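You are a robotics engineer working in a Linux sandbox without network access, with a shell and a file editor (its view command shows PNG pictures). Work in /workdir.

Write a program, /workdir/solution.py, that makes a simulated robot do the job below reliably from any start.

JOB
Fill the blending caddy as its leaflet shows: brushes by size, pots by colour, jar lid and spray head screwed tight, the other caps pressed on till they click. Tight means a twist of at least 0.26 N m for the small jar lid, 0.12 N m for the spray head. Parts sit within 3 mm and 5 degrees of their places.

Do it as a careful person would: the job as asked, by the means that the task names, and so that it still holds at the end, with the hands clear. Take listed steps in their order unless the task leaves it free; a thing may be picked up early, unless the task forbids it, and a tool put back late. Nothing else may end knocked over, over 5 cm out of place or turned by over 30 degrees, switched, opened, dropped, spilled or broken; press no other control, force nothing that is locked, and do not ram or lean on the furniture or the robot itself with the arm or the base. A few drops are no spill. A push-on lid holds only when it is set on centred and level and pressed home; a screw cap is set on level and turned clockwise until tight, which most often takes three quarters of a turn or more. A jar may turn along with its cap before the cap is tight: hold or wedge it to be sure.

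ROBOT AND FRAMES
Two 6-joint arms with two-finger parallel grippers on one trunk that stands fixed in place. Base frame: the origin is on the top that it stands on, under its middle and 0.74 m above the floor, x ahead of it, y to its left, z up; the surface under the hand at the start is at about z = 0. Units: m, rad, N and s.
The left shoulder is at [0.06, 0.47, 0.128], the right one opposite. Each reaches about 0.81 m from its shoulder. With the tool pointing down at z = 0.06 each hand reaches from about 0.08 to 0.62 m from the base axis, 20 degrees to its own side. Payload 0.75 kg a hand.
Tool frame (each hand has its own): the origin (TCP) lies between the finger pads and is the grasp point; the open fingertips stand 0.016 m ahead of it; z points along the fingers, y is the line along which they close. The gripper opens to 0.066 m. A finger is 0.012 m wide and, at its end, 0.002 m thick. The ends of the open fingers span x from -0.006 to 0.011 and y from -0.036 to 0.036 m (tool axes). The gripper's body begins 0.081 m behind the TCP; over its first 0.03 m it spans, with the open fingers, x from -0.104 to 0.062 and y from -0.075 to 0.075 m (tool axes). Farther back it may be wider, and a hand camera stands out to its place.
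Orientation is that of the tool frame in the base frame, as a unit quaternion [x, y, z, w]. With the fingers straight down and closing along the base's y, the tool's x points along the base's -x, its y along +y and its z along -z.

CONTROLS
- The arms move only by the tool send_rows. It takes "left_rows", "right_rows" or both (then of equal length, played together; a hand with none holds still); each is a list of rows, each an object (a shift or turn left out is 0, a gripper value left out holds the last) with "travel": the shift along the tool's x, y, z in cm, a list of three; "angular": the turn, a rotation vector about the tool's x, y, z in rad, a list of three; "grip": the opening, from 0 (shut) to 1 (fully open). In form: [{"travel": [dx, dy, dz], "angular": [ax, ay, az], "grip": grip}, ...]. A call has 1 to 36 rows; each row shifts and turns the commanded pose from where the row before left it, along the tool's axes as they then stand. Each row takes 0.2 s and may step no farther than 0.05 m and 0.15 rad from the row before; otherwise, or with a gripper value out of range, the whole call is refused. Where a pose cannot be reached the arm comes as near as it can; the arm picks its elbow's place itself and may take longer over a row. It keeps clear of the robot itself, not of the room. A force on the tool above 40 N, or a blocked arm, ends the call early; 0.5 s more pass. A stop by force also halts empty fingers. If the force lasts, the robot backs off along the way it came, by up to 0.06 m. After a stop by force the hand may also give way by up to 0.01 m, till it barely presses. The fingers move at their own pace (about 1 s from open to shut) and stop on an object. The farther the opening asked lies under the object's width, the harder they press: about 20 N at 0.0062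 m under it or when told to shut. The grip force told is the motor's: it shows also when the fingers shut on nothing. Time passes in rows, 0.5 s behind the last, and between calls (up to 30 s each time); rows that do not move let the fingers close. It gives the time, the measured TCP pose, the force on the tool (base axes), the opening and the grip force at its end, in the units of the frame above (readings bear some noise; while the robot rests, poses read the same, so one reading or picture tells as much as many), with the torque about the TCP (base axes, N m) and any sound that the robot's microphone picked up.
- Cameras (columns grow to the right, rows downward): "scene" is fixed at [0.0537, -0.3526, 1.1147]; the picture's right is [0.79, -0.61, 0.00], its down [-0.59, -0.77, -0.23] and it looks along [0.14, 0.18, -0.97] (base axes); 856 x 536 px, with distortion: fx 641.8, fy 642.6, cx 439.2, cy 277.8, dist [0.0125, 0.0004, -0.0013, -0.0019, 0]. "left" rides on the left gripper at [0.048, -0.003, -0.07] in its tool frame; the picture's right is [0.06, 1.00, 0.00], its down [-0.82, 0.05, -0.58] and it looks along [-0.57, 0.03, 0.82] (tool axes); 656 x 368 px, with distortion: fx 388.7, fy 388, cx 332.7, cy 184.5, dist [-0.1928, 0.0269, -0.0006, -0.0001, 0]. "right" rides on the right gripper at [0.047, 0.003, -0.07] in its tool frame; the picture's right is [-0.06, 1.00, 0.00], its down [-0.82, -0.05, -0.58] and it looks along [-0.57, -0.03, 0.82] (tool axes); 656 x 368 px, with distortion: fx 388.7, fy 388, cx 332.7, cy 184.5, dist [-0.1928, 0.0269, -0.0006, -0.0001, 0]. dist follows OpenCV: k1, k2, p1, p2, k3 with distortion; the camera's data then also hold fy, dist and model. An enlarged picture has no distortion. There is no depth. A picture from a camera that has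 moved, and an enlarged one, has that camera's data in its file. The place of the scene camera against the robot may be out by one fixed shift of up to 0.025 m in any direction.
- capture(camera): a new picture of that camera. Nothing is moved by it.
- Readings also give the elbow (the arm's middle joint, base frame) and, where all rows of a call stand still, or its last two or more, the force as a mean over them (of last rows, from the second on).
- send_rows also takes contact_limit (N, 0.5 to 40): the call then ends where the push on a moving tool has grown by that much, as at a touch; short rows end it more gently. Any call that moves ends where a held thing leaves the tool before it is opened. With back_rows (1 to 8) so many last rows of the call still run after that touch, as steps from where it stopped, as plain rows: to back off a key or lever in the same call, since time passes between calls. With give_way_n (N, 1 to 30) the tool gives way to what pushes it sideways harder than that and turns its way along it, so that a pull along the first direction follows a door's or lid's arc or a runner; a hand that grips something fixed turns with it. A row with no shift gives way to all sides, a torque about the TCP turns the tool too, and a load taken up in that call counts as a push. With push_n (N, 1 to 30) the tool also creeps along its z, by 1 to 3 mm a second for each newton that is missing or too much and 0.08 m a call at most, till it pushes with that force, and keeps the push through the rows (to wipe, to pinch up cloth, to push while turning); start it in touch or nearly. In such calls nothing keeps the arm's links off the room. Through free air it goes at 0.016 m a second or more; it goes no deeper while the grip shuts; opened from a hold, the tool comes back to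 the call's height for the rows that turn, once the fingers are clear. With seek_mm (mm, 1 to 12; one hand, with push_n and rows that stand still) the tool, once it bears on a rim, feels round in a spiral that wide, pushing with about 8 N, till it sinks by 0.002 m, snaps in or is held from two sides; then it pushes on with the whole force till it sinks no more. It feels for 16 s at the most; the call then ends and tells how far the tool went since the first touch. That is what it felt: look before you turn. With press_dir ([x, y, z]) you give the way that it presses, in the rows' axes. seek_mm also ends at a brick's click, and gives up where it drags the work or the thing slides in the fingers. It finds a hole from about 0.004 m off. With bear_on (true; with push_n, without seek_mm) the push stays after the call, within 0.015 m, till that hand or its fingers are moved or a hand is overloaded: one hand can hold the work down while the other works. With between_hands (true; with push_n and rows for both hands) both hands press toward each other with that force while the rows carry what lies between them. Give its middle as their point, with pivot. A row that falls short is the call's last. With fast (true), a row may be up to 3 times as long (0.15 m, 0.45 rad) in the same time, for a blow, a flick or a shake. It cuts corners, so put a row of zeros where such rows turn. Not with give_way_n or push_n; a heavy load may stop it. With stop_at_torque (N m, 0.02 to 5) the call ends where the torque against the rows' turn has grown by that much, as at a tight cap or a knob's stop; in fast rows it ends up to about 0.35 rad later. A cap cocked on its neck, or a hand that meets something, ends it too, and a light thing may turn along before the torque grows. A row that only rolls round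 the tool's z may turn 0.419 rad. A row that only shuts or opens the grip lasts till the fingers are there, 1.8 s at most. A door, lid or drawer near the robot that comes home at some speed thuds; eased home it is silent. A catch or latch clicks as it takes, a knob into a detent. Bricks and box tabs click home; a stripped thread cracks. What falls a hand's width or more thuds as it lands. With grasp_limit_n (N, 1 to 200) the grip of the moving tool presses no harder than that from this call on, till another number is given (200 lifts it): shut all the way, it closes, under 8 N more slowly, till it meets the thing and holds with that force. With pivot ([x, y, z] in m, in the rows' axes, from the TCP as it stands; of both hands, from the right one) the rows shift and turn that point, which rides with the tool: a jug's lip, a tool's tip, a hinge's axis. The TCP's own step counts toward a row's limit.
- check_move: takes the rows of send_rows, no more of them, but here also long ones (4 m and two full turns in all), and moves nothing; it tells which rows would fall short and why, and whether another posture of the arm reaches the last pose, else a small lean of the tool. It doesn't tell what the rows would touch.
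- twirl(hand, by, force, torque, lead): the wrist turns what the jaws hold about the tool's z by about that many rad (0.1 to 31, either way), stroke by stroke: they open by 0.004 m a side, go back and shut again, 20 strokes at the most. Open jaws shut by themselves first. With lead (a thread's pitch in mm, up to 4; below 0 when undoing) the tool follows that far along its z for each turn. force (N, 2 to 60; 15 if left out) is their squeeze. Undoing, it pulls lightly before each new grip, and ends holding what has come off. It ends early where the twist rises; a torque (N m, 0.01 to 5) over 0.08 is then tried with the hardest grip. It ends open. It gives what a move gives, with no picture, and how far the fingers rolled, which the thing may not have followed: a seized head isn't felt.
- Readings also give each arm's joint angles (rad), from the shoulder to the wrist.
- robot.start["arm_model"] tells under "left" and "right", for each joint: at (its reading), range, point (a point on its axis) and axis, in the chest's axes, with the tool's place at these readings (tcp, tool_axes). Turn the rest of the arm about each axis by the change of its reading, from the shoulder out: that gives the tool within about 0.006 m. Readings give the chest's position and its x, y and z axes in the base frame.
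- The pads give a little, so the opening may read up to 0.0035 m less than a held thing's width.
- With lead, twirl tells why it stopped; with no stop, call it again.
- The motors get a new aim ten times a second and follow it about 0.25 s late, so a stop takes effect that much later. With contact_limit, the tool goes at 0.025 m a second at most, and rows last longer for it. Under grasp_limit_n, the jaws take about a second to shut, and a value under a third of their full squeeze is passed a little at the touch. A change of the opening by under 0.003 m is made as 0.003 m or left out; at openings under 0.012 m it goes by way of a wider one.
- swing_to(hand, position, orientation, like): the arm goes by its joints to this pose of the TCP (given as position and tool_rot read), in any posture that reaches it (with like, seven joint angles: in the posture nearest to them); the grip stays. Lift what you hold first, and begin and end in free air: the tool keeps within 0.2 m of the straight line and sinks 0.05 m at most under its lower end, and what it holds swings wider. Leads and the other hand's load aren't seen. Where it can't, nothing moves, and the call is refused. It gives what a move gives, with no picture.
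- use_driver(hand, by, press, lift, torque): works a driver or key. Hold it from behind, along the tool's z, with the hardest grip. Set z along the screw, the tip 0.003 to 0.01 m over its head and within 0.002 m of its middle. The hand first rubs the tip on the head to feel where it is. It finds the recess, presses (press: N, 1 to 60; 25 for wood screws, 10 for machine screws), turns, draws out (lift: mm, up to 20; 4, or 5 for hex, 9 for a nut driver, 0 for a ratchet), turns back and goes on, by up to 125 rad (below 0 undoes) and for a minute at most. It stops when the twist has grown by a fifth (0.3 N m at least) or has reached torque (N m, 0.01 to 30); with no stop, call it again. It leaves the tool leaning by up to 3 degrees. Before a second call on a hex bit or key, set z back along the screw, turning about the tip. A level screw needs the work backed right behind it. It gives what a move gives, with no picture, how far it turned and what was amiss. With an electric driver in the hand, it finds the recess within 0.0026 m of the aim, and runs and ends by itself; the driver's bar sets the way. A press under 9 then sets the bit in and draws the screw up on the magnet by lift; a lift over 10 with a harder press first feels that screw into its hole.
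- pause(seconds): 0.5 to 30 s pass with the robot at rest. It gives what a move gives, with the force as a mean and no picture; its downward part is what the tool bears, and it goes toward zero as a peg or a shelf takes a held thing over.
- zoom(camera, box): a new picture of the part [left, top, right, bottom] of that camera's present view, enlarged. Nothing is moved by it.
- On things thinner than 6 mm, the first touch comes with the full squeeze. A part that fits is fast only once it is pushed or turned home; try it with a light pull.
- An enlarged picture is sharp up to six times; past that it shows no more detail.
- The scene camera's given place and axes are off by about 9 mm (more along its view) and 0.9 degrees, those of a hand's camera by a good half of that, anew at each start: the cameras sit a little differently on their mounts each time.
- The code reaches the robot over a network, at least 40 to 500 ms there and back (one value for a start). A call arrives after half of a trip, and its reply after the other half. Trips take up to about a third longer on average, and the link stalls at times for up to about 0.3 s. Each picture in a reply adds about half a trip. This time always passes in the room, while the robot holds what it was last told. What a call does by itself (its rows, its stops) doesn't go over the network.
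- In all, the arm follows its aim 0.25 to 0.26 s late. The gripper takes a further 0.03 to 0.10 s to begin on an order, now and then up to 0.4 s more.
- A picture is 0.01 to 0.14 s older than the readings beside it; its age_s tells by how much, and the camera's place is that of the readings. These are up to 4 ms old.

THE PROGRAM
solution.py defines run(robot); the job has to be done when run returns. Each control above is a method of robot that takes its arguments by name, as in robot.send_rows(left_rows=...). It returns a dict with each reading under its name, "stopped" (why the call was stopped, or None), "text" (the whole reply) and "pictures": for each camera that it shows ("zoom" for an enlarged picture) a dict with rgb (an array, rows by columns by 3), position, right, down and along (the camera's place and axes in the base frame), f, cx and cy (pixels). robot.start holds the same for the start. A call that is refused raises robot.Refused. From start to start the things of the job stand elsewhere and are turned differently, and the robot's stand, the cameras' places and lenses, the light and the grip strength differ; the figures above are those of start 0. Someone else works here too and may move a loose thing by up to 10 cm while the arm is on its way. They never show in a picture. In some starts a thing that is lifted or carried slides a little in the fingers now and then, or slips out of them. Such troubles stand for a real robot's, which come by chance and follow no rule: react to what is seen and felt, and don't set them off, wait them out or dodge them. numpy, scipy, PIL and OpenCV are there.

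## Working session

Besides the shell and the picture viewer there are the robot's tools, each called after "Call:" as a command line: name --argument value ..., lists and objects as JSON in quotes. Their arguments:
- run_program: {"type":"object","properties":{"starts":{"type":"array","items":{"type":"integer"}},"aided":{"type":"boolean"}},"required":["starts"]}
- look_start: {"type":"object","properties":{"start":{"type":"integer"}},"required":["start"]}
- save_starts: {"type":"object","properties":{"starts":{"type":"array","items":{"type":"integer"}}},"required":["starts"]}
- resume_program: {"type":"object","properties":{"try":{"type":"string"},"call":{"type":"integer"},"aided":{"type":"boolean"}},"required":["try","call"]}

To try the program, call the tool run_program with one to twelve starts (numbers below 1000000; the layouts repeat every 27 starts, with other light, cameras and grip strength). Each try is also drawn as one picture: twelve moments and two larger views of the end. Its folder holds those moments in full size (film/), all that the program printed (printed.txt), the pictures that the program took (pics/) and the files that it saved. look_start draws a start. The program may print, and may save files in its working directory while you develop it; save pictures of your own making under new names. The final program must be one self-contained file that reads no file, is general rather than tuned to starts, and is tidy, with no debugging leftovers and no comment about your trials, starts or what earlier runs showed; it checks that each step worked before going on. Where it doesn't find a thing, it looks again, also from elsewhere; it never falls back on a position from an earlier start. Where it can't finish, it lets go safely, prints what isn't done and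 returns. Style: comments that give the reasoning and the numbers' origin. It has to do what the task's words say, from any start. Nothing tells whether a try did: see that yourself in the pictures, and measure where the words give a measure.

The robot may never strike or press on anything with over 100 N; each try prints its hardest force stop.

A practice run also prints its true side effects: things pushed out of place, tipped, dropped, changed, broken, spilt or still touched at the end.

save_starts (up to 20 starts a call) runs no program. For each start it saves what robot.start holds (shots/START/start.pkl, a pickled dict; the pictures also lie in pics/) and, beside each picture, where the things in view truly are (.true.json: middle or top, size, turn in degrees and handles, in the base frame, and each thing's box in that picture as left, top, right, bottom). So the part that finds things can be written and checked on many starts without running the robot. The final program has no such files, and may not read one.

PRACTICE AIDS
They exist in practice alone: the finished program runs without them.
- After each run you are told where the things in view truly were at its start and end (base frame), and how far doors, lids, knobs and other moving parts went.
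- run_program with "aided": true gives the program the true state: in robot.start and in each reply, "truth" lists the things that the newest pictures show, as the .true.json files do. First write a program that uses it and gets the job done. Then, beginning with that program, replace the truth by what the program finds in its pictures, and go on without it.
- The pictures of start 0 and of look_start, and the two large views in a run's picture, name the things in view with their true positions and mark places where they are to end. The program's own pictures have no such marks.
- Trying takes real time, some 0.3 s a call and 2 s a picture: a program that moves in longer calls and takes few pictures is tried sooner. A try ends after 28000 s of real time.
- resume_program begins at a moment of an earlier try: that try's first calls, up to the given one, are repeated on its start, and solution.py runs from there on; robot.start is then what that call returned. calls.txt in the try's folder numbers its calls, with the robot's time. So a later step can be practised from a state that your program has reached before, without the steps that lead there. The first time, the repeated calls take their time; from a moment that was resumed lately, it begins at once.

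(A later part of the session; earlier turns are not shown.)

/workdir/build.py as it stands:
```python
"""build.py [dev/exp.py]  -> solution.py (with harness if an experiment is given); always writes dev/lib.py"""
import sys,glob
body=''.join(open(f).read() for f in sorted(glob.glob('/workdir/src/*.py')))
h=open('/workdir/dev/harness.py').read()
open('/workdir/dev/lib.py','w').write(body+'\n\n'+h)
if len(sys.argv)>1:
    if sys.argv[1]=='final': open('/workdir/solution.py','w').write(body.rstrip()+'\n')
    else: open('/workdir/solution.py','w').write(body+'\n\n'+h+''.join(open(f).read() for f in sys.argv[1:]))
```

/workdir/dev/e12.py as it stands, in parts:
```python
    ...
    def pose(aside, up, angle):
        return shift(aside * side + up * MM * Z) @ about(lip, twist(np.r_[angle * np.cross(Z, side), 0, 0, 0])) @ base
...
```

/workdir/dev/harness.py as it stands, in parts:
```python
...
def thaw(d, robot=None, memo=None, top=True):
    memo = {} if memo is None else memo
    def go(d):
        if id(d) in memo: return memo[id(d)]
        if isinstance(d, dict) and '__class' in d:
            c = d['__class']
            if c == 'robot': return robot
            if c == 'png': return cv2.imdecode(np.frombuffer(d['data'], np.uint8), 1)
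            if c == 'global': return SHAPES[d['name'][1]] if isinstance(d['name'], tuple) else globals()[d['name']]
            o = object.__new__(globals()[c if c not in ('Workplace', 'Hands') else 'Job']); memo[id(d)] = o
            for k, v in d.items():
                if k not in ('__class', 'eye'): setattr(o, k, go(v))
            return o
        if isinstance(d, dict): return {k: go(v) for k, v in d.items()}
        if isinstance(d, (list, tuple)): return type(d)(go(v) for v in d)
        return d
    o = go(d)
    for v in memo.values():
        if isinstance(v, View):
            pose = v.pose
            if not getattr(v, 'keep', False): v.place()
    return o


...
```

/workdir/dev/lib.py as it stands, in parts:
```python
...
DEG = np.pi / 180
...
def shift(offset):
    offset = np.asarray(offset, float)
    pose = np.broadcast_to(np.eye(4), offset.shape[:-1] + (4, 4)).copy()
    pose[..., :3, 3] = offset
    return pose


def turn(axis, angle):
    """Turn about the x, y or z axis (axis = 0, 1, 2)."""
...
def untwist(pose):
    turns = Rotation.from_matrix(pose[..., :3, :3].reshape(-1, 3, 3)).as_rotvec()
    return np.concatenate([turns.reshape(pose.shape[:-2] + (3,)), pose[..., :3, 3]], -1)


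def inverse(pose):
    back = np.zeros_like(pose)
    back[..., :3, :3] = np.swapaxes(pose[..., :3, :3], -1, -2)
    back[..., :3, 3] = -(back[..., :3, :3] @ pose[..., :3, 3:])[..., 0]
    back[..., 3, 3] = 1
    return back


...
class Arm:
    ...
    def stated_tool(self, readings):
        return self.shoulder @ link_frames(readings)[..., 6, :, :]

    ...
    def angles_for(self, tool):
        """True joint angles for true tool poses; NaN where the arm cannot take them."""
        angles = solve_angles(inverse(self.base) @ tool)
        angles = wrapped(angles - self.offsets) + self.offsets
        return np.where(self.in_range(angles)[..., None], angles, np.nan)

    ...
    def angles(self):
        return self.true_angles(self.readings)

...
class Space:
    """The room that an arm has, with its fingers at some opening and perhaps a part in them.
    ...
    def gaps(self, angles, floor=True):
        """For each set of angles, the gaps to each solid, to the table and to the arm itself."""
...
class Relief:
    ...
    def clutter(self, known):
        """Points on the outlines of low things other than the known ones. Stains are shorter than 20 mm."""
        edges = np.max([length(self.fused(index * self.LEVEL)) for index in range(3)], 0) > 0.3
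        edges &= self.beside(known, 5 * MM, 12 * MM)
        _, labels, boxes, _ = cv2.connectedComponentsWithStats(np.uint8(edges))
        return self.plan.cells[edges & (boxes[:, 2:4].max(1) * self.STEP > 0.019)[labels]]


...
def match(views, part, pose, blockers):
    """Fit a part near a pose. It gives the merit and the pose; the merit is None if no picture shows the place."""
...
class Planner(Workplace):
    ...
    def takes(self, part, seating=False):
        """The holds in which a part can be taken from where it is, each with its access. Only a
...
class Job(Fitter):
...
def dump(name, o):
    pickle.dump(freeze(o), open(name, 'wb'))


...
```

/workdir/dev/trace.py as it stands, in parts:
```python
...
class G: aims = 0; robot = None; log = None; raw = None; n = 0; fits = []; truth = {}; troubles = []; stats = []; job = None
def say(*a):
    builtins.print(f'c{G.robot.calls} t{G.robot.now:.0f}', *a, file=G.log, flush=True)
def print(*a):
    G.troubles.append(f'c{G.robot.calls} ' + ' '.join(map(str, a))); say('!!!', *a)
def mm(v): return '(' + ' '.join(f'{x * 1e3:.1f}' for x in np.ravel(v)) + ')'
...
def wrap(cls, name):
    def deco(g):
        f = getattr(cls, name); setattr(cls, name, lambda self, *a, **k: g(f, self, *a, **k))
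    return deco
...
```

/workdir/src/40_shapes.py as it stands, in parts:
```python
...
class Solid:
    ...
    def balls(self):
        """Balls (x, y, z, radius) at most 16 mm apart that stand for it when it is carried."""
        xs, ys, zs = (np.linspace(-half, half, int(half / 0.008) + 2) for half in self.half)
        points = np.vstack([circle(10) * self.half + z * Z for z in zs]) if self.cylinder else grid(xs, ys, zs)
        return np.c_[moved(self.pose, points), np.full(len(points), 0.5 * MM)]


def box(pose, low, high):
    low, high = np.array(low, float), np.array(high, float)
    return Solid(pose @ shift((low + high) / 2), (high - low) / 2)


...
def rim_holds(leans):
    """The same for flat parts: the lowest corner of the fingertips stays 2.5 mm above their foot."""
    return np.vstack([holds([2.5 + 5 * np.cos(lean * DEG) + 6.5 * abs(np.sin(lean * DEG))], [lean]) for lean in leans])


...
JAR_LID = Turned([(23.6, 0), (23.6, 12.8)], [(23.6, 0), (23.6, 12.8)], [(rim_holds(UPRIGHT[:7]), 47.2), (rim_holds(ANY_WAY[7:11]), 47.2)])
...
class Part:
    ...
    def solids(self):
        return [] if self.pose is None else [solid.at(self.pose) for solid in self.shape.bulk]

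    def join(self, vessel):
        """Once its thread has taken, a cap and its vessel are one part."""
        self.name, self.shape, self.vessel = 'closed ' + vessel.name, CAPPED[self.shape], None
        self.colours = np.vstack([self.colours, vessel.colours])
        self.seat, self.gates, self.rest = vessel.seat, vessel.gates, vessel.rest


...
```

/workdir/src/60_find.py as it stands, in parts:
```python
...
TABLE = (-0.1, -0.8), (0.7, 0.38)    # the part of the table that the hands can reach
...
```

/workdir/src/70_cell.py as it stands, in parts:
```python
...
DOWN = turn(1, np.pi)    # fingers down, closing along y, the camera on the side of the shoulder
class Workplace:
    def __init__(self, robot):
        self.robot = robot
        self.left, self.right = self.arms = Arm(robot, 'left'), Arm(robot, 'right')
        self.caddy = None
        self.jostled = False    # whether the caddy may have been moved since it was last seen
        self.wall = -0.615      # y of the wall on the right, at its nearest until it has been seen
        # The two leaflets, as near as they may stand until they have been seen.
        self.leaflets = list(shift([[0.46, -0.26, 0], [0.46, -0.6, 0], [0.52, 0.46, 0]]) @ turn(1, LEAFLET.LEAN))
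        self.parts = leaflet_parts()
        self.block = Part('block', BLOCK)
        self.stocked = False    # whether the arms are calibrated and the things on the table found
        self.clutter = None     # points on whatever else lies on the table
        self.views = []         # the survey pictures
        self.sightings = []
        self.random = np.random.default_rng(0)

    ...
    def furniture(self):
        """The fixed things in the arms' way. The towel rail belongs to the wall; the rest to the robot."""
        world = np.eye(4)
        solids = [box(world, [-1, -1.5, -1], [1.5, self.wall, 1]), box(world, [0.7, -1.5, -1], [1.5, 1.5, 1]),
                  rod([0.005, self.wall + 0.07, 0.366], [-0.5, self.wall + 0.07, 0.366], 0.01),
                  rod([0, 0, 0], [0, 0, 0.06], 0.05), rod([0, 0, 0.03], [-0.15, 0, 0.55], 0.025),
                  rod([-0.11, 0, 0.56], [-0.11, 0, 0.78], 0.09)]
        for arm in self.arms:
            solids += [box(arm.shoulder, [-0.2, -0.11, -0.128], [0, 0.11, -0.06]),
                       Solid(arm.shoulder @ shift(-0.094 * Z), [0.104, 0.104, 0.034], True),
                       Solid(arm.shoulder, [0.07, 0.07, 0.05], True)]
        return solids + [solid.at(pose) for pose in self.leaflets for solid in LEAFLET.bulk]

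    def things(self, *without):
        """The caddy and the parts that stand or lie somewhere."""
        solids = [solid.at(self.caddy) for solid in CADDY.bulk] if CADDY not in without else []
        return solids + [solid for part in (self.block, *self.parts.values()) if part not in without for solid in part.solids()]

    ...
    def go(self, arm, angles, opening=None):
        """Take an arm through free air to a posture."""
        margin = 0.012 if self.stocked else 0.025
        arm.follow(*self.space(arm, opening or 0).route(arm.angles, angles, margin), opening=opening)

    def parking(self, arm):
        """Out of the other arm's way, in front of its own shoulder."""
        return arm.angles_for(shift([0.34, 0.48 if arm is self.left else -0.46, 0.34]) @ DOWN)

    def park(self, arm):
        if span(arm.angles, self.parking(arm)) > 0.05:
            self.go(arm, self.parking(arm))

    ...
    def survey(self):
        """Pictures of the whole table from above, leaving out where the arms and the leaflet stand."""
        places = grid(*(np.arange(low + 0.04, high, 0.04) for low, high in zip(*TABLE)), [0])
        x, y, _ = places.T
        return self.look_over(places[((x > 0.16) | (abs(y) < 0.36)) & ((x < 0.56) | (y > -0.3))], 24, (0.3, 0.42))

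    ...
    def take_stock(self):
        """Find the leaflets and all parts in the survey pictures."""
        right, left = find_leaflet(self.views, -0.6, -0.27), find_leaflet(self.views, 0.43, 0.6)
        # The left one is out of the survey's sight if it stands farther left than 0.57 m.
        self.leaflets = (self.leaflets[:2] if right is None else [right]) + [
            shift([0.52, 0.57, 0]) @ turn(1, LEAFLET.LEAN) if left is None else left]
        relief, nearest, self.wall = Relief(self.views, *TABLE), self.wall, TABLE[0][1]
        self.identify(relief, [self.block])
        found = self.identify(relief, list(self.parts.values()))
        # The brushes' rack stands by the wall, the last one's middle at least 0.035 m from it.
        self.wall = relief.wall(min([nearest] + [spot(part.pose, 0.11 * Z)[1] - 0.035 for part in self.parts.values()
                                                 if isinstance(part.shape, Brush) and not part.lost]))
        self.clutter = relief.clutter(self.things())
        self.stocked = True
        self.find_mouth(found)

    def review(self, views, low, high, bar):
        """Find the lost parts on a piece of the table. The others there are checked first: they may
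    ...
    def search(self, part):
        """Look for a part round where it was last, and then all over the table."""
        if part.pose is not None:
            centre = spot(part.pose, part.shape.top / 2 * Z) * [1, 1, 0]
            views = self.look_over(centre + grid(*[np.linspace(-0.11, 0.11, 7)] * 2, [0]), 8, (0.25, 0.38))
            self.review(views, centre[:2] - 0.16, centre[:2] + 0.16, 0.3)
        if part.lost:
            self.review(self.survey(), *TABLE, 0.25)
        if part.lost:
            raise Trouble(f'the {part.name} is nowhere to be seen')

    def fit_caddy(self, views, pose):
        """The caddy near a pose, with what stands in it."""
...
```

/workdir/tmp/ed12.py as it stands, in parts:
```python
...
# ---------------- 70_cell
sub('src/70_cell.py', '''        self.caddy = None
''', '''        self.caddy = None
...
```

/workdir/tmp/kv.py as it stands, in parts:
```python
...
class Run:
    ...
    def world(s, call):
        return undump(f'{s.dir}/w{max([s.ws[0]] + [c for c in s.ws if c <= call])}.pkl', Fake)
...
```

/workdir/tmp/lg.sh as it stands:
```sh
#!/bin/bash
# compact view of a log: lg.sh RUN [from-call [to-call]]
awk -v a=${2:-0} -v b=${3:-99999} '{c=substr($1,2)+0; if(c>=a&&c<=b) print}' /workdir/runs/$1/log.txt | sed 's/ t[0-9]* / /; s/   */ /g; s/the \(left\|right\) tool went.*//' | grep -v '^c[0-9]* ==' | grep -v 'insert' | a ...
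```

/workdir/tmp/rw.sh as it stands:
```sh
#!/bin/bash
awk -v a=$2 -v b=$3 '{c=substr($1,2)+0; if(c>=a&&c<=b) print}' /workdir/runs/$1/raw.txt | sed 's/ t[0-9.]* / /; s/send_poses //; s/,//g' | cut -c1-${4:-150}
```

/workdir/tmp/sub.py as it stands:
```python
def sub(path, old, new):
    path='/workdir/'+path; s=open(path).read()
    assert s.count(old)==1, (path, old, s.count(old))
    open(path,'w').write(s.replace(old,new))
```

```bash
cd /workdir/tmp; python3 - <<'E'
from sub import sub
sub('src/70_cell.py','''box(world, [0.7, -1.5, -1], [1.5, 1.5, 1]),''','''box(world, [self.back_wall, -1.5, -1], [1.5, 1.5, 1]),''')
sub('src/70_cell.py','''        self.wall = -0.615      # y of the wall on the right, at its nearest until it has been seen
''','''        self.wall = -0.615      # y of the wall on the right, at its nearest until it has been seen
        self.back_wall = 0.68   # and x of the wall ahead
''')
sub('src/70_cell.py','''        relief, nearest, self.wall =''','''        # Their lower edges are at least 0.2 m from the wall behind them.
        self.back_wall = max([self.back_wall] + [pose[0, 3] + 0.2 for pose in (right, left) if pose is not None])
        relief, nearest, self.wall =''')
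sub('src/70_cell.py','''        self.clutter = relief.clutter(self.things())
''','''        # Little of the rack shows between the brushes, so their own places stand for it.
        rack = [solid.balls()[:, :2] for part in found if isinstance(part.shape, Brush) for solid in part.solids()]
        self.clutter = np.vstack([relief.clutter(self.things())] + rack)
''')
sub('src/70_cell.py','''        if part.lost:
            self.review(self.survey(), *TABLE, 0.25)
''','''        if part.lost:
            # Another part may have been taken for it, so all are told apart anew.
            for other in self.parts.values():
                other.lost = not other.seated
            self.review(self.survey(), *TABLE, 0.25)
''')
sub('dev/harness.py','''    o = go(d)
''','''    o = go(d)
    for v in memo.values():
        if isinstance(v, Workplace) and not hasattr(v, 'back_wall'): v.back_wall = max(.68, v.leaflets[0][0, 3] + .2)
''')
E
cd ..; python3 build.py dev/trace.py; cd tmp; cat > a10.py <<'E'
from kv import *
r=Run('053_start47'); w=r.world(200)
for a in w.arms: a.readings=w.parking(a)-a.offsets
lid=w.parts['jar lid']; print(mm(lid.pose[:3,3]), w.back_wall, [(h.arm.name,m.max().round(1)) for h,m,_ in w.takes(lid)])
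for p in w.parts.values():
    if p is not lid: p.pose=None
w.block.pose=None
for leans in ([0,-10,10,-20,20,-30,30,-40,40,-50,50],[-55,55,-60,60,-65,65,-70,70]):
  JAR_LID.holds=[(rim_holds(leans),.0472)]
  for y in (-.16,-.08,0,.08,.16,.24):
    row=[]
    for x in np.arange(.58,.72,.02):
        lid.pose=shift([x,y,0]); t=w.takes(lid)
        if t:
            h,m,_=max(t,key=lambda t:t[1].max()); hp=h.pose[m.max(1).argmax()]; row.append('%s%4.0f %.1f'%(h.arm.name[0],np.degrees(np.arctan2(-hp[2,0],-hp[2,2])),m.max()))
        else: row.append('    -    ')
    print('%5.2f'%y,' | '.join(row))
E
OMP_NUM_THREADS=1 python3 a10.py; cat ../src/20_arm.py
```

```text
(697.2 -101.2 -1.6) 0.7295198849398841 [('right', np.float64(3.3)), ('right', np.float64(2.9)), ('right', np.float64(2.5))]
-0.16 r -30 4.9 | r -40 4.8 | r  40 4.7 | r  50 4.6 | r  50 4.3 | r  50 3.9 |     -     |     -    
-0.08 r  30 4.8 | r -40 4.8 | r -40 4.7 | r  40 4.4 | r  50 4.3 | r  50 4.0 | r  50 3.3 |     -    
 0.00 l -40 4.4 | r  50 4.3 | l  50 4.1 | r  50 3.8 |     -     |     -     |     -     |     -    
 0.08 l  30 4.8 | l -40 4.8 | l  40 4.7 | l  50 4.4 | l  50 4.3 | l  50 4.1 | l  50 3.2 |     -    
 0.16 l -20 4.9 | l -30 4.9 | l -30 4.9 | l -40 4.8 | l -40 4.8 | l -40 4.5 | l  50 4.2 | l  50 2.2
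 0.24 l -10 5.0 | l -20 4.9 | l -20 4.9 | l -30 4.9 | l -30 4.9 | l -40 4.8 | l -40 4.7 | l  50 2.8
-0.16 r  55 4.5 | r  55 4.5 | r  55 4.5 | r  55 4.5 | r  55 4.3 | r  55 4.1 | r  55 3.6 |     -    
-0.08 r  55 4.5 | r  55 4.5 | r  55 4.4 | r  55 4.2 | r  55 4.1 | r  55 4.1 | r  55 3.8 |     -    
 0.00 l  55 4.4 | l  55 4.2 | l  55 4.1 | l  55 3.7 | l  55 3.6 |     -     |     -     |     -    
 0.08 l  55 4.5 | l  55 4.5 | l  55 4.5 | l  55 4.5 | l  55 4.2 | l  55 4.1 | l  55 3.8 |     -    
 0.16 l  55 4.5 | l  55 4.5 | l  55 4.5 | l  55 4.5 | l  55 4.5 | l  55 4.5 | l  55 4.3 | l  55 2.5
 0.24 l  55 4.5 | l  55 4.5 | l  55 4.5 | l  55 4.5 | l  55 4.5 | l  55 4.5 | l  55 4.5 | l  55 2.6
# ------------------------------------------------------------------------------------------------
# The arms
# ------------------------------------------------------------------------------------------------

# Link lengths and joint ranges of robot.start["arm_model"], for joint angles of zero with upper
# arm, forearm and hand all pointing up.
UPPER_ARM = np.array([0.05955, 0, 0.3])
FOREARM = 0.3
HAND = shift([0, 0, 0.1997]) @ twist([0, -0.0008, -0.0008, 0, 0, 0])
JOINT_LOW = np.array([-3.054, -1.815, 0.035, -3.054, 0.2, -3.054])  # wrist kept bent one way
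JOINT_HIGH = np.array([3.054, 1.221, 3.106, 3.054, 2.199, 3.054])
JOINT_RESERVE = 0.05    # the command leads a joint by up to 0.04 rad and has to stay in range too
FULL_OPENING = 0.066

# Mass (kg), link number and centre of the moving links, as published for this make of arm.
LINK_MASSES = [(0.79, 1, [0.02, 0, 0.2]), (0.74, 3, [0, 0, 0.16]),
               (0.115, 4, [0, 0, 0.04]), (0.6, 5, [-0.012, 0, 0.11])]
# How far each joint gives way per N m, and how far friction lets it trail its command (rad; at
# the shoulder more with the load). Measured by approaching poses from both sides.
GIVE = np.array([4.3, 2.7, 3.5, 11.5, 9.5, 38]) * 1e-3
FRICTION_LAG = np.array([4.5, 6, 7.3, 2.3, 2, 4.5]) * 1e-3
FRICTION_LAG_PER_LOAD = np.array([0, 0.85, 0, 0, 0, 0]) * 1e-3
MAX_ROWS = 36


def link_frames(angles):
    """The frame behind each of the six joints and that of the tool, from the shoulder."""
    waist = turn(2, angles[..., 0])
    upper = waist @ turn(1, angles[..., 1])
    elbow = upper @ shift(UPPER_ARM) @ turn(1, angles[..., 2])
    fore = elbow @ turn(2, angles[..., 3])
    wrist = fore @ shift(FOREARM * Z) @ turn(1, angles[..., 4])
    roll = wrist @ turn(2, angles[..., 5])
    return np.stack([waist, upper, elbow, fore, wrist, roll, roll @ HAND], -3)


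def joint_axes(frames):
    """A point on each joint's axis, and the axis."""
    axes = [frames[..., joint, :3, axis] for joint, axis in enumerate((2, 1, 1, 2, 1, 2))]
    return frames[..., :6, :3, 3], np.stack(axes, -2)


def joint_torques(frames, point, force, moment=0 * Z):
    """What a force at a point and a moment amount to at each joint."""
    pivots, axes = joint_axes(frames)
    return np.sum(axes * (np.cross(point[..., None, :] - pivots, force) + moment), -1)


def weight_torques(frames):
    return sum(joint_torques(frames, spot(frames[..., link, :, :], centre), -9.81 * mass * Z)
               * (np.arange(6) <= link) for mass, link, centre in LINK_MASSES)


def solve_angles(tool):
    """Joint angles, elbow up, for a tool pose from the shoulder; NaN where it is out of reach."""
    roll = tool @ inverse(HAND)
    wrist = roll[..., :3, 3]
    upper, kink = length(UPPER_ARM), np.arctan2(UPPER_ARM[0], UPPER_ARM[2])
    cosine = (length(wrist) ** 2 - upper ** 2 - FOREARM ** 2) / (2 * upper * FOREARM)
    bend = np.arccos(np.clip(cosine, -1, 1))
    waist = heading(wrist)
    shoulder = (np.arctan2(length(wrist[..., :2]), wrist[..., 2]) - kink
                - np.arctan2(FOREARM * np.sin(bend), upper + FOREARM * np.cos(bend)))
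    rest = inverse(turn(2, waist) @ turn(1, shoulder + bend + kink)) @ roll
    angles = np.stack([waist, shoulder, bend + kink, heading(rest[..., :3, 2]),
                       np.arccos(np.clip(rest[..., 2, 2], -1, 1)),
                       np.arctan2(rest[..., 2, 1], -rest[..., 2, 0])], -1)
    # Nearly stretched (under 0.35 rad of bend), the arm can no longer be steered along its length.
    return np.where(bend[..., None] > 0.35, angles, np.nan)


def span(a, b):
    """About how far the hand's outermost parts move between two postures, in metres."""
    return length((a - b) * [0.5, 0.5, 0.4, 0.22, 0.22, 0.11])


class Arm:
    """One arm, steered by its true joint angles.

    The motors' readings are off by constant angles, and the joints sag and trail their command.
    Calibration gives the first, and the second is added to every command. What is left is a
    scatter of about 0.5 mm at the end of each move, which only short, guided steps get below.
    """

    # Expected size of what calibration finds: joint offsets, flexing per N m at shoulder and
    # elbow, the camera on its mount (turn, shift) and the arm on the table (turn, shift).
    SPREAD = np.r_[[0.04] * 6, [0.001] * 2, [0.008] * 3, [0.006] * 3, [0.002] * 3, [0.003] * 3]

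    def __init__(self, robot, name):
        self.robot, self.name = robot, name
        side = 1 if name == 'left' else -1
        self.shoulder = shift([0.06, 0.47 * side, 0.128])
        self.signs = np.array([-side, 1, 1, -side, 1, -side])    # the left arm is a mirror image
        self.held = None            # the part in the fingers
        self.hold = None            # how it is meant to be held, while the fingers are at it
        self.origin = None          # where it was taken from
        self.first_grasp = None     # its pose in the tool frame when it was taken
        self.grasp = None           # and when it was last seen
        self.sent = None            # the commanded pose, which the rows are relative to
        self.sides = np.zeros(6)    # the way each joint last moved
        self.trim = np.zeros(6)     # what the command lacked at the last fine move
        self.white = None           # the colour of the bare table in this arm's camera
        self.heard = ''             # the sounds since this was last cleared
        self.calibrate(np.zeros(len(self.SPREAD)))
        self.take_readings(robot.start)
        self.goal = self.angles
        picture = robot.start['pictures'][name]
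        self.stated_mount = inverse(self.stated_tool(self.readings)) @ stated_camera(picture)
        self.lens = View(picture, self)    # to work out what the camera would show

    # -- geometry --

    def calibrate(self, errors):
        self.errors = errors
        self.offsets = errors[:6]
        self.flex = np.r_[0, errors[6:8], 0, 0, 0]
        self.mount_error = twist(errors[8:14])
        self.base = self.shoulder @ twist(errors[14:20])

    def true_angles(self, readings):
        angles = readings + self.offsets
        return angles + self.flex * weight_torques(link_frames(angles))

    def tool_at(self, angles):
        return self.base @ link_frames(angles)[..., 6, :, :]

    def stated_tool(self, readings):
        return self.shoulder @ link_frames(readings)[..., 6, :, :]

    def in_range(self, angles):
        """Within the joints' ranges, with the wrist off the waist's axis, which it cannot be steered across."""
        readings, shoulder = angles - self.offsets, angles[..., 1]
        out = UPPER_ARM[0] * np.cos(shoulder) + UPPER_ARM[2] * np.sin(shoulder) + FOREARM * np.sin(shoulder + angles[..., 2])
        return np.all((readings > JOINT_LOW + JOINT_RESERVE) & (readings < JOINT_HIGH - JOINT_RESERVE), -1) & (out > 0.08)

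    def angles_for(self, tool):
        """True joint angles for true tool poses; NaN where the arm cannot take them."""
        angles = solve_angles(inverse(self.base) @ tool)
        angles = wrapped(angles - self.offsets) + self.offsets
        return np.where(self.in_range(angles)[..., None], angles, np.nan)

    @property
    def angles(self):
        return self.true_angles(self.readings)

    @property
    def tool(self):
        return self.tool_at(self.angles)

    @property
    def mount(self):
        return self.stated_mount @ self.mount_error

    def cargo(self):
        return [] if self.held is None else [solid.at(self.tool @ self.grasp) for solid in self.held.shape.bulk]

    def holds_its_width(self):
        """The pads give, so that the opening reads up to 3.5 mm less than the part is wide."""
        return max(self.hold.width - 5 * MM, 0.8 * MM) < self.opening < self.hold.width + 2 * MM

    # -- talking to the robot --

    def take_readings(self, reply):
        """Joint readings come in steps of 0.1 degree; the TCP's 0.1 mm steps sharpen them."""
        coarse = np.array(reply[self.name + '_joint angles'])[[0, 1, 3, 4, 5, 6]] * self.signs
        frames = self.shoulder @ link_frames(coarse)
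        pivots, axes = joint_axes(frames)
        lever = np.cross(axes, frames[6, :3, 3] - pivots).T
        miss = np.array(reply[self.name + '_position']) - frames[6, :3, 3]
        self.readings = coarse + lever.T @ np.linalg.solve(lever @ lever.T + 0.06 ** 2 * np.eye(3), miss)
        self.opening = reply[self.name + '_gripper_width']
        self.moment = np.array(reply[self.name + '_moment'])
        self.heard += ' '.join(line for line in reply['text'].split('\n') if line.startswith('heard'))

    def commands(self, path, sides, load=None):
        """Motor commands that bring the joints to these angles and let the tool bear a load."""
        frames = link_frames(path)
        weight = weight_torques(frames)
        torque = -weight
        if load is not None:
            torque = torque + joint_torques(frames, frames[..., 6, :3, 3], load[:3], load[3:])
        lag = sides * (FRICTION_LAG + FRICTION_LAG_PER_LOAD * abs(torque))
        return path - self.offsets - self.flex * weight + GIVE * torque + lag + self.trim

    def take_hold(self):
        """Command the pose that the arm is in. After a stop the commanded pose isn't known."""
        command = self.commands(self.angles, 0 * self.sides)
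        pose = self.stated_tool(command)
        like = np.insert(command * self.signs, 2, 0)
        try:
            reply = self.robot.swing_to(hand=self.name, position=pose[:3, 3].tolist(), like=like.tolist(),
                                        orientation=Rotation.from_matrix(pose[:3, :3]).as_quat().tolist())
        except self.robot.Refused as refusal:
            raise Trouble(f'the {self.name} arm takes no command: {refusal}')
        self.sent = pose
        self.take_readings(reply)

    def send(self, commands, grips=None):
        """Send motor commands, one per row."""
        if self.sent is None:
            self.take_hold()
        self.send_poses(self.stated_tool(commands), grips)

    def send_poses(self, poses, grips=None):
        """Send tool poses as the robot reckons them, in as many calls as it takes."""
        rows, last = [], self.sent
        for index, pose in enumerate(poses):
            step = untwist(inverse(last) @ pose)
            pieces = int(max(length(step[:3]) / 0.148, length(step[3:]) / 0.049)) + 1
            for piece in range(1, pieces + 1):
                part = untwist(inverse(twist(step * (piece - 1) / pieces)) @ twist(step * piece / pieces))
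                rows.append({'travel': (part[3:] * 100).tolist(), 'angular': part[:3].tolist()})
                if grips is not None:
                    rows[-1]['grip'] = float(np.clip(grips[index] / FULL_OPENING, 0, 1))
            last = pose
        for first in range(0, len(rows), MAX_ROWS):
            self.sent = None
            reply = self.robot.send_rows(**{self.name + '_rows': rows[first:first + MAX_ROWS]})
            self.take_readings(reply)
            if reply['stopped']:
                raise Trouble(f'the {self.name} arm was stopped: {reply["stopped"]}')
        self.sent = last

    # -- moving --

    def timed(self, path, speed):
        """One set of angles per row along a path, starting and ending gently."""
        steps = untwist(inverse(self.tool_at(path[:-1])) @ self.tool_at(path[1:]))
        rows = np.max([length(steps[:, 3:]) / 0.035, length(steps[:, :3]) / 0.135,
                       abs(np.diff(path, axis=0)).max(1) / 0.16], 0) / speed
        along = np.r_[0, np.cumsum(rows + 1e-9)]
        count = int(np.ceil(along[-1] + min(2, along[-1])))
        pace = np.minimum(np.minimum(np.arange(1, count + 1), np.arange(count, 0, -1)), 3)
        marks = np.cumsum(pace) / pace.sum() * along[-1]
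        return np.stack([np.interp(marks, along, column) for column in path.T], 1)

    def follow(self, *legs, speed=1.0, opening=None, load=None, free=True):
        """Go along paths in joint space, slowing down between them. A free move has to arrive."""
        anchor = self.angles
        path = np.vstack([self.timed(leg, speed) for leg in legs])
        self.trim = self.trim * np.exp(-span(anchor, path[-1]) / 0.1)
        sides = []
        for angles in path:
            going = abs(angles - anchor) > 0.003    # less than that is within the scatter
            self.sides = np.where(going, np.sign(angles - anchor), self.sides)
            anchor = np.where(going, angles, anchor)
            sides.append(self.sides)
        self.goal = path[-1]
        self.send(self.commands(path, np.array(sides), load), None if opening is None else [opening] * len(path))
        # Nearly stretched, the arm stops up to 0.02 m short of a posture by friction alone.
        if free and span(self.angles, self.goal) > 0.03:
            self.sent = None
            raise Trouble(f'the {self.name} arm fell short by {span(self.angles, self.goal):.3f} m')

    def guide(self, pose, touching=False, load=None):
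        """One short step that also makes up for what the last one missed. It tells how far the
        tool stays above the pose. Where it may touch something, only a slow drift in height is made up for."""
        now, aim = self.angles, self.tool_at(self.goal)
        if touching:
            aim[2, 3] = np.clip(aim[2, 3], self.tool[2, 3] - 0.4 * MM, self.tool[2, 3] + 0.4 * MM)
        aim, goal = self.angles_for(np.array([aim, pose]))
        if np.isnan([aim, goal]).any():
            raise Trouble(f'the {self.name} arm is at the end of its reach')
        # Gain and ramp were tuned on the arm: they leave about 0.5 mm after four steps.
        self.trim = self.trim + 0.45 * (aim - now)
        self.sides = np.clip((goal - now) / 0.002, -1, 1)
        self.goal = goal
        self.send(self.commands(goal[None], self.sides, load))
        return self.tool[2, 3] - pose[2, 3]

    def ease(self, angles):
        """1 for postures well within the arm's ranges, down to 0 where it is hard to steer."""
        readings = angles - self.offsets
        spare = np.minimum(readings - JOINT_LOW - [0, 0, 0.5, 0, 0, 0], JOINT_HIGH - readings)
        return np.clip(spare / [0.3, 0.3, 0.5, 0.3, 0.35, 0.3], 0, 1).min(-1)

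    def line(self, *poses, start=None):
        """The joint path that takes the tool straight from pose to pose."""
        start = self.angles if start is None else start
        tools, last = [], self.tool_at(start)
        for pose in poses:
            step = untwist(inverse(last) @ pose)
            count = int(max(length(step[:3]) / 0.03, length(step[3:]) / 0.006)) + 1
            tools.append(last @ twist(np.arange(1, count + 1)[:, None] / count * step))
            last = pose
        path = np.vstack([start, self.angles_for(np.concatenate(tools))])
        if not abs(np.diff(path, axis=0)).max() < 0.35:
            raise Trouble(f'the {self.name} arm cannot go straight there')
        return path

    def seek(self):
        """Let the tool feel round for a hole in a small spiral, pressing down lightly."""
        down = -self.tool[2, :3]
        reply = self.robot.send_rows(**{self.name + '_rows': [{}, {}]}, push_n=8, seek_mm=3, press_dir=down.tolist())
        self.take_readings(reply)
        self.sent, self.goal = None, self.angles

    def roll(self, angle):
        """Turn the last joint alone. It tells the moment against that turn, with the joint's friction."""
        if self.sent is None:
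            self.take_hold()
        steps = np.linspace(0, angle, int(abs(angle) / 0.14) + 2)[1:]
        self.send_poses(self.sent @ turn(2, steps))
        self.goal = self.angles
        return -np.sign(angle) * self.moment @ self.stated_tool(self.readings)[:3, 2]

    def grip(self, opening):
        """Move the fingers only, and wait for them. Under a full squeeze a thin tube would read as nothing."""
        if self.sent is None:
            self.take_hold()
        row = {'grip': float(np.clip(opening / FULL_OPENING, 0, 1))}
        thin = opening == 0 and self.hold.width < 6 * MM
        reply = self.robot.send_rows(**{self.name + '_rows': [row]}, grasp_limit_n=12 if thin else 200)
        self.take_readings(reply)
        if reply['stopped']:
            self.sent = None
```

```bash
cd /workdir; grep -h 'fell short\|no free way' runs/053_start*/log.txt runs/052_start*/log.txt | cut -c1-110; tmp/rw.sh 053_start54 1454 1461 260; echo;  tmp/lg.sh 053_start33 500 600 | cut -c1-900
```

```text
c541 t842 no drop the right arm fell short by 0.713 m
c541 t842 !!! Trouble: no free way for the right arm.
c542 t846 !!! Trouble: no free way for the right arm.
c543 t851 !!! Trouble: no free way for the right arm.
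c544 t856 !!! Trouble: no free way for the right arm.
c545 t860 !!! Trouble: no free way for the right arm.
c546 t886 !!! Trouble: the left arm fell short by 0.069 m.
c1219 t1976 !!! A picture is left out: the right arm fell short by 0.032 m.
c5087 t5053 !!! Trouble: the left arm fell short by 0.059 m.
c1458 t2082 !!! A picture is left out: the right arm fell short by 0.718 m.
c1345 t2018 !!! A picture is left out: the right arm fell short by 0.017 m.
c1438 t2182 !!! Trouble: no free way for the right arm.
c1440 t2190 !!! Trouble: no free way for the right arm.
c1442 t2198 !!! Trouble: no free way for the right arm.
c1444 t2207 !!! Trouble: no free way for the right arm.
c1446 t2216 !!! Trouble: no free way for the right arm.
c1456 t2244 !!! Trouble: no free way for the right arm.
c924 t1480 !!! Trouble: the left arm fell short by 0.017 m.
c1052 t1724 !!! Trouble: the right arm fell short by 0.016 m.
c1441 t2216 !!! Trouble: the right arm fell short by 0.017 m.
c1466 t2269 !!! Trouble: the right arm fell short by 0.018 m.
c1696 t2635 !!! Trouble: no free way for the right arm.
c1146 t1758 !!! Trouble: the right arm fell short by 0.017 m.
c1374 t2034 !!! Trouble: the right arm fell short by 0.016 m.
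c1791 t2783 !!! A picture is left out: the left arm fell short by 0.021 m.
c426 t734 !!! A picture is left out: the left arm fell short by 0.015 m.
c743 t1238 !!! A picture is left out: the left arm fell short by 0.020 m.
c2207 t3734 !!! A picture is left out: the left arm fell short by 0.015 m.
c2272 t3888 !!! A picture is left out: the right arm fell short by 0.015 m.
c2670 t4458 !!! Trouble: no free way for the right arm.
c641 t1180 !!! A picture is left out: the left arm fell short by 0.017 m.
c654 t1214 !!! Trouble: no free way for the right arm.
c1217 t1662 !!! Trouble: the right arm fell short by 0.018 m.
c1453 t1993 !!! A picture is left out: the left arm fell short by 0.017 m.
c1454 r at (100.2 -144.1 141.3) miss (-1.5 1.8 -0.9) F [-0.6 0.8 3.2] M [-0.02 -0.17 -0.05] w 65.9 0.1 
c1456 r at (108.3 -237.9 102.6) miss (-1.4 1.9 -1.1) F [1.6 -4.4 1.6] M [0.0 0.14 0.15] w 65.9 0.1 
c1458 r at (104.1 -340.1 84.1) miss (-140.3 -47.8 -149.8) F [1.8 6.5 -2.3] M [-0.12 -0.08 0.0] w 65.9 0.0 
c1459 r take_hold at (103.8 -340.2 84.1) miss (-236.2 119.8 -255.9) F [-0.4 -0.1 0.2] M [-0.11 -0.06 -0.01] w 65.9 0.0 
c1460 r at (339.8 -461.4 339.1) miss (-0.2 -1.4 -0.9) F [-5.4 0.2 -6.1] M [-0.03 -0.04 -0.1] w 65.9 0.1 


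c501 take cup right lean -30 head 15 w 54.5 gap 7.0 at (70.0 160.0 0.0) |sight 162/194 m0.75 moved (-0.1 1.7 -0.1) |held w 52.7 off (-0.5 0.0 -0.6) ease 1.0 |ih 173/195 slip (0.6 0.6 0.4) (-0.8 -0.1 -0.2) w 52.0 |caddy 64/67 (0.1 0.1 0.1) |d 15 -> -2.2 |seated cup 105/124 m0.76 off (0.4 -0.8 -0.2) (0.2 -0.1 0.0) mid (0.3 -1.0)
c532 take jar right lean 30 head 150 w 48.0 gap 7.0 at (358.7 107.1 -1.6) |sight 98/222 m0.34 moved (0.3 1.7 1.2) |held w 44.7 off (1.6 -0.0 -0.8) ease 1.0 |no drop the right arm fell short by 0.713 m
c541 !!! Trouble: no free way for the right arm.
c542 !!! Trouble: no free way for the right arm.
c543 !!! Trouble: no free way for the right arm.
c544 !!! Trouble: no free way for the right arm.
c545 !!! Trouble: no free way for the right arm. |['heard: thud'] |fit caddy 1271/1375 (0.1 0.0 -0.1) (-0.0) |search jar
```

```bash
cd /workdir; tmp/rw.sh 053_start33 539 550 260; grep -n '' runs/053_start33/calls.txt | sed -n '545,552p' | cut -c1-300; ls runs/053_start33 | grep -v jpg | tr '\n' ' '
```

```text
c539 r grip at (358.9 107.1 45.6) miss (1.5 1.2 0.1) F [-3.7 -8.1 -0.1] M [0.04 -0.07 0.0] w 44.7 26.9 
c540 r at (359.2 106.5 78.0) miss (0.2 -0.6 -2.6) F [0.8 0.7 -5.5] M [0.14 0.05 -0.07] w 44.7 26.9 
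c541 r at (332.0 66.8 339.0) miss (-128.5 521.3 258.2) F [-0.9 -7.0 -2.3] M [0.14 0.03 0.03] w 44.7 26.6 
c542 r take_hold at (332.4 67.5 337.5) miss (-128.1 522.0 256.7) F [1.2 0.9 -1.1] M [-0.14 0.03 -0.07] w 44.7 26.8 
c543 r take_hold at (332.0 67.0 339.4) miss (-128.4 521.6 258.6) F [-0.7 -2.6 -0.4] M [0.11 -0.08 0.01] w 44.7 26.2 
c544 r take_hold at (332.0 67.0 339.6) miss (-128.4 521.5 258.8) F [0.4 1.1 -0.5] M [0.03 -0.01 -0.02] w 44.7 26.5 
c545 r take_hold at (332.0 66.9 339.6) miss (-128.4 521.4 258.8) F [0.6 0.8 -0.5] M [0.02 -0.05 0.01] w 44.7 27.1 
c546 r grip at (332.3 66.4 339.5) miss (-128.2 521.0 258.7) F [-1.4 -3.4 -2.3] M [0.04 0.07 0.0] w 61.7 0.1 heard: thud
c547 r at (307.1 -182.3 287.1) miss (0.3 0.9 -0.0) F [3.0 9.7 3.8] M [0.06 0.07 -0.12] w 65.8 0.1 
c549 r at (308.5 -258.7 252.3) miss (0.6 2.5 2.5) F [2.6 6.7 4.1] M [-0.08 -0.03 -0.13] w 65.8 0.1 
545:545 859.8 s swing_to
546:546 864.6 s send_rows
547:547 874.4 s send_rows
548:548 874.7 s capture
549:549 876.6 s send_rows
550:550 876.9 s capture
551:551 883.2 s send_rows
552:552 883.5 s capture
calls.txt end.pkl film film.png kept.pkl log.txt pics printed.txt raw.txt solution.py w1010.pkl w1053.pkl w1081.pkl w1110.pkl w1139.pkl w114.pkl w1168.pkl w1197.pkl w1234.pkl w1263.pkl w1294.pkl w165.pkl w226.pkl w287.pkl w349.pkl w412.pkl w478.pkl w532.pkl w626.pkl w676.pkl w709.pkl w851.pkl w92.pkl 
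```

```bash
cd /workdir; cat >> dev/trace.py <<'E'
@wrap(Arm, 'follow')
def _(f, arm, *legs, **k):
    start = arm.angles
    try: f(arm, *legs, **k)
    except Trouble as e:
        if 'fell short' in str(e):
            say('SHORT from', start.round(2), 'goal', arm.goal.round(2), 'at', arm.angles.round(2), [l[:330] for l in G.robot.last['text'].split('\n') if not re.match(r'(left|right)_|chest|time|truth', l)])
            pickle.dump((legs, k, arm.name, arm.errors, arm.angles, G.robot.last['text']), open(f'short{G.robot.calls}.pkl', 'wb'))
        raise
import re
E
cat > dev/e14.py <<'E'
exec(open('/workdir/dev/e13.py').read().split('@wrap(Job')[0]) if False else None
E
sed '/^@wrap(Job/,$d' dev/e13.py > dev/e14.py; cat >> dev/e14.py <<'E'
G.victim, G.mode = 'jar', 1
RESUME = '/workdir/runs/053_start33/w532.pkl'
@wrap(Job, 'free_hands')
def _(f, w): raise SystemError('end of test')
E
python3 build.py dev/trace.py dev/e14.py
```

```text
(no output)
```

Call:
resume_program --try "053_start33" --call 532 --aided true

```text
start 33: the program ran to its end; ended at 1830 s after 676 calls; force stops 0; side effects: none; picture: runs/057_start33/film.png
truly, at the start (base frame, m): blending caddy middle [0.295, -0.22, 0.045], turned -90.0 degrees; white paint pot middle [0.295, 0.049, 0.022], turned 167.0 degrees; teal paint pot middle [0.136, 0.024, 0.022], turned 13.0 degrees; blue paint pot middle [0.129, -0.078, 0.022], turned -3.0 degrees; purple paint pot middle [0.243, -0.012, 0.022], turned 101.0 degrees; small mist bottle middle [0.603, -0.058, 0.037], turned 23.0 degrees; small retarder jar middle [0.358, 0.109, 0.031], turned -89.0 degrees; rinse cup middle [0.467, 0.212, 0.033], turned 143.0 degrees; brush bridge middle [0.288, -0.407,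 0.005], turned -1.0 degrees; white blending brush middle [0.37, -0.571, 0.018], turned 84.0 degrees; green blending brush middle [0.383, -0.468, 0.019], turned 84.0 degrees; blue blending brush middle [0.361, -0.677, 0.02], turned 84.0 degrees; red blending brush middle [0.381, -0.522, 0.021], turned 84.0 degrees; black blending brush middle [0.373, -0.625, 0.021], turned 84.0 degrees; white pot lid middle [0.264, 0.113, 0.006], turned 9.0 degrees; teal pot lid middle [0.354, -0.025, 0.006], turned -74.0 degrees
truly, at the end (base frame, m): blending caddy middle [0.294, -0.221, 0.045], turned -90.0 degrees; white paint pot middle [0.23, -0.122, 0.034], turned 47.0 degrees; teal paint pot middle [0.229, -0.188, 0.034], turned -2.0 degrees; blue paint pot middle [0.229, -0.254, 0.034], turned -18.0 degrees; purple paint pot middle [0.229, -0.319, 0.034], turned 111.0 degrees; small mist bottle middle [0.298, -0.131, 0.049], turned 137.0 degrees; small retarder jar middle [0.297, -0.221, 0.043], turned 49.0 degrees; rinse cup middle [0.296, -0.311, 0.045], turned -57.0 degrees; brush bridge middle [0.369, -0.222, 0.079], turned -90.0 degrees; white blending brush middle [0.368, -0.126, 0.116], turned 89.0 degrees; green blending brush middle [0.369, -0.164, 0.117], turned 91.0 degrees; blue blending brush middle [0.37, -0.209, 0.119], turned 90.0 degrees; red blending brush middle [0.368, -0.255, 0.122], turned 92.0 degrees; black blending brush middle [0.372, -0.312, 0.124], turned 90.0 degrees; white pot lid middle [0.23, -0.122, 0.053], turned -111.0 degrees; teal pot lid middle [0.229, -0.188, 0.053], turned -105.0 degrees
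whi 1.4/0/-1 | gre 0.4/0/1 | blu 2.9/2/0 | red 0.9/0/2 | bla 3.4/3/0
[c1208 p61 sim 1829 real 1253 wait 1229] cpu 26 T0.37 closed jar:2+ T0.21 closed bottle:2+ seek:purple lid white lidx2 final:
c1207 The caddy is filled.
```

```bash
cd /workdir; sed -n '1,12p' runs/057_start33/log.txt | cut -c1-900; ls runs/057_start33/short*
```

```text
c532 t0 == jar
c532 t0  take jar right lean 30 head 150 w 48.0 gap 7.0 at (358.7 107.1 -1.6)
c534 t830   sight 102/229 merit 0.36 moved (0.5 1.7 1.4) turned (-0.0 -0.0 0.0)
c539 t837   held w 44.7 off (2.3 0.0 0.5) ease 1.0
c541 t842 SHORT from [ 1.1   0.77  0.96 -0.05  0.88  0.07] goal [ 0.24  0.5   1.48 -0.42  1.61 -0.73] at [ 1.25  0.7   0.28 -0.48  1.54 -0.07] ['right hand out of reach, approached as far as the arm can: row 9 (row 9: the arm is stretched; short by 0.006 m and 0.0 rad)', "right joints allow a turn about the tool's z of: [2.967, -2.967]"]
c541 t842 no drop the right arm fell short by 0.708 m
c543 t849  insert jar ease 1.0
c544 t849   in hand 116/199 slip (0.1 -0.1 -0.1) (-0.5 -0.1 -0.8) w 44.7
c544 t849   caddy 52/52 seat moved (-0.1 -0.8 -0.1)
c559 t865   descend touch 15 -> 0.7 side (-0.6 0.1)
c562 t868   seated jar 130/206 merit 0.56 off (0.3 0.2 0.0) (0.4 -0.1 0.0) mid (0.2 -0.0)
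c562 t868 == bottle
runs/057_start33/short541.pkl
```

```bash
cd /workdir; tmp/lg.sh 053_start39 520 560 | cut -c1-600; tmp/rw.sh 053_start39 541 549 200; tmp/lg.sh 053_start40 5040 5100 | cut -c1-600; tmp/rw.sh 053_start40 5083 5089 200; tmp/lg.sh 053_start50 1300 1600 | cut -c1-1400
```

```text
 |d 15 -> 1.7 |seated jar 60/110 m0.49 off (0.8 -1.7 -0.4) (-0.3 0.4 0.0) mid (1.0 -1.6)
c527 take bottle left lean 20 head 135 w 36.0 gap 7.0 at (511.0 185.9 1.3) |sight 119/161 m0.65 moved (0.7 0.8 -1.7) |held w 34.0 off (-0.0 -0.0 -0.3) ease 1.0 |ih 103/140 slip (-0.1 -0.4 0.0) (-0.7 0.7 -0.3) w 34.0 |d 4 -> 26.1 B
c546 !!! Trouble: the left arm fell short by 0.069 m. |fit caddy 1030/1129 (-0.0 0.3 -0.0) (0.1) |search bottle
c541 l at (39.5 -119.8 76.4) miss (1.0 -1.0 21.0) F [0.4 0.2 2.5] M [0.09 -0.05 -0.09] w 34.0 33.0 
c542 l at (39.5 -119.8 76.2) miss (1.0 -1.0 22.8) F [1.4 0.1 2.9] M [0.16 -0.01 -0.03] w 34.0 32.9 
c543 l at (39.4 -119.8 75.5) miss (0.9 -1.0 24.1) F [-0.1 -4.8 4.0] M [0.17 0.03 -0.08] w 34.0 32.7 
c544 l at (40.0 -119.6 94.3) miss (1.4 -0.8 18.8) F [1.2 11.6 -3.2] M [-0.11 -0.05 0.07] w 34.0 33.1 
c545 l grip at (39.0 -119.6 94.4) miss (0.4 -0.8 18.9) F [0.0 4.9 -0.5] M [0.09 0.0 0.15] w 49.9 0.1 
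c546 l at (31.7 -109.3 180.3) miss (2.0 -5.4 34.0) F [0.8 1.0 -6.1] M [-0.11 0.07 0.05] w 49.9 0.0 
c547 l take_hold at (31.5 -110.6 181.3) miss (-225.1 2.0 -60.9) F [-1.0 -5.8 2.7] M [-0.01 -0.02 -0.02] w 49.9 0.0 
c548 l at (258.0 -113.1 241.8) miss (1.3 -0.5 -0.4) F [1.2 -2.8 4.2] M [0.13 -0.07 -0.07] w 66.0 0.1 
 |d 15 -> 8.9 B |tap |d 10 -> 13.2 B |tap |d 10 -> -0.5 |seated closed jar 118/135 m0.68 off (-0.4 -2.7 -0.4) (-1.1 0.3 0.0) mid (-0.2 -2.0)
c5061 take spray head left lean 120 head 135 w 3.7 gap 7.0 at (560.9 -38.9 16.1) |sight 104/196 m0.44 moved (2.9 -0.3 -0.8) |held w 2.3 off (1.8 0.0 -1.7) ease 0.4 |ih 1/1 slip (0.0 0.1 0.0) (-0.3 0.0 -0.2) w 2.3 |d 4 -> -6.5 
c5087 !!! Trouble: the left arm fell short by 0.059 m. |fit caddy 834/923 (0.1 -0.0 0.1) (-0.1) |search spray head
c5083 l at (105.3 30.8 29.4) miss (-0.7 0.8 1.6) F [0.1 5.5 3.6] M [-0.07 -0.08 0.06] w 2.3 17.1 
c5084 l at (105.3 30.7 29.3) miss (-0.7 0.7 2.5) F [-0.2 6.2 3.5] M [-0.11 -0.06 0.04] w 2.3 17.1 
c5085 l at (105.3 30.9 29.4) miss (-0.7 0.9 0.1) F [-0.2 4.4 0.8] M [-0.18 -0.05 0.02] w 2.3 17.0 
c5086 l grip at (105.1 30.0 29.3) miss (-0.9 0.0 0.0) F [-0.5 -3.7 0.0] M [0.13 -0.08 0.0] w 17.3 0.0 
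c5087 l at (105.1 33.1 29.4) miss (16.7 2.8 -52.4) F [0.7 3.6 -2.7] M [-0.13 -0.04 0.04] w 17.3 0.0 
c5088 l take_hold at (105.0 33.0 29.6) miss (-235.0 -447.0 -310.4) F [-0.9 0.7 -2.1] M [0.0 -0.09 0.05] w 17.3 0.0 
c5089 l at (339.6 480.2 339.9) miss (-0.4 0.2 -0.1) F [1.1 -1.2 -5.5] M [0.12 -0.07 0.12] w 17.3 0.0 
 |found {'black brush': '(0.0 0.0 0.0) up 1.00 z 0.124 LOST'}
c1351 !!! Trouble: the black brush is nowhere to be seen. |fit caddy 349/512 (-0.2 0.1 -0.2) (0.1) |search black brush |found {'black brush': '(0.0 0.0 0.0) up 1.00 z 0.124 LOST'}
c1429 !!! Trouble: the black brush is nowhere to be seen. |fit caddy 471/628 (0.2 -0.3 -0.2) (-0.0) |search black brush |found {'black brush': '(0.9 -0.1 -0.5) up 1.00 z 0.124'}
c1509 take black brush right lean -55 head 100 w 17.4 gap 7.0 at (371.2 -361.3 11.5) |sight 37/49 m0.39 moved (0.4 -1.6 -0.2) |held w 16.5 off (-0.3 0.0 0.1) ease 1.0 |ih 31/92 slip (-0.2 0.5 -0.0) (1.0 -0.1 0.3) w 16.5 |caddy 13/14 (0.2 -0.0 -0.1) |d 77 -> -1.1 |seated black brush 23/57 m0.20 off (0.5 3.5 -0.2) (1.4 0.9 -0.0) mid (2.3 0.7) true (-3.3 0.4) tilt 3 yaw 10
c1525 !!! The caddy is filled.
```

```bash
cd /workdir; cat > dev/e15.py <<'E'
def run(robot):
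    w = Job(robot); rng = np.random.default_rng(1); out = []; t0 = time.time()
    for a in w.arms: w.park(a)
    w.stocked = True; w.caddy = shift([2, 2, 0])
    for arm in w.arms:
        side = 1 if arm is w.left else -1
        for home in ([.25, 0, .27], [.2, side * .2, .25]):
            w.go(arm, arm.angles_for(shift(home) @ turn(2, -side * 1.) @ DOWN), .05)
            n = 20000; x, y, z, tilt, az, roll = rng.uniform([-.05, -.2, .02, 0, 0, 0], [.25, .2, .25, 60, 360, 360], (n, 6)).T
            if home[1]: y = side * (y + .36); x = x * 1.3
            tools = shift(np.c_[x, y, z]) @ turn(2, az * DEG) @ turn(1, np.pi - tilt * DEG) @ turn(2, roll * DEG)
            A = arm.angles_for(tools); A = A[~np.isnan(A).any(1)]
            sp = Space(arm, w.furniture()[3:12], .05); g = sp.gaps(A, False)
            A = A[(g[:, :-2].min(1) < .0) & (g[:, -2] > 0) & (abs(A - arm.angles).max(1) < 2.2)]
            for goal in A[:170]:
                path = np.linspace(arm.readings, goal, 37)[1:]; poses = arm.stated_tool(path); last = arm.sent; rows = []
                for p in poses:
                    s = untwist(inverse(last) @ p); last = p; rows.append({'travel': (s[3:] * 100).tolist(), 'angular': s[:3].tolist()})
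                try: r = robot.check_move(**{arm.name + '_rows': rows}); text = r['text']
                except robot.Refused as e: text = 'REFUSED ' + str(e)
                out.append((arm.name, path, text))
                if time.time() - t0 > 900: break
        w.park(arm)
    pickle.dump(out, open('probe.pkl', 'wb')); print(len(out), time.time() - t0)
E
python3 build.py dev/e15.py
```

```text
(no output)
```

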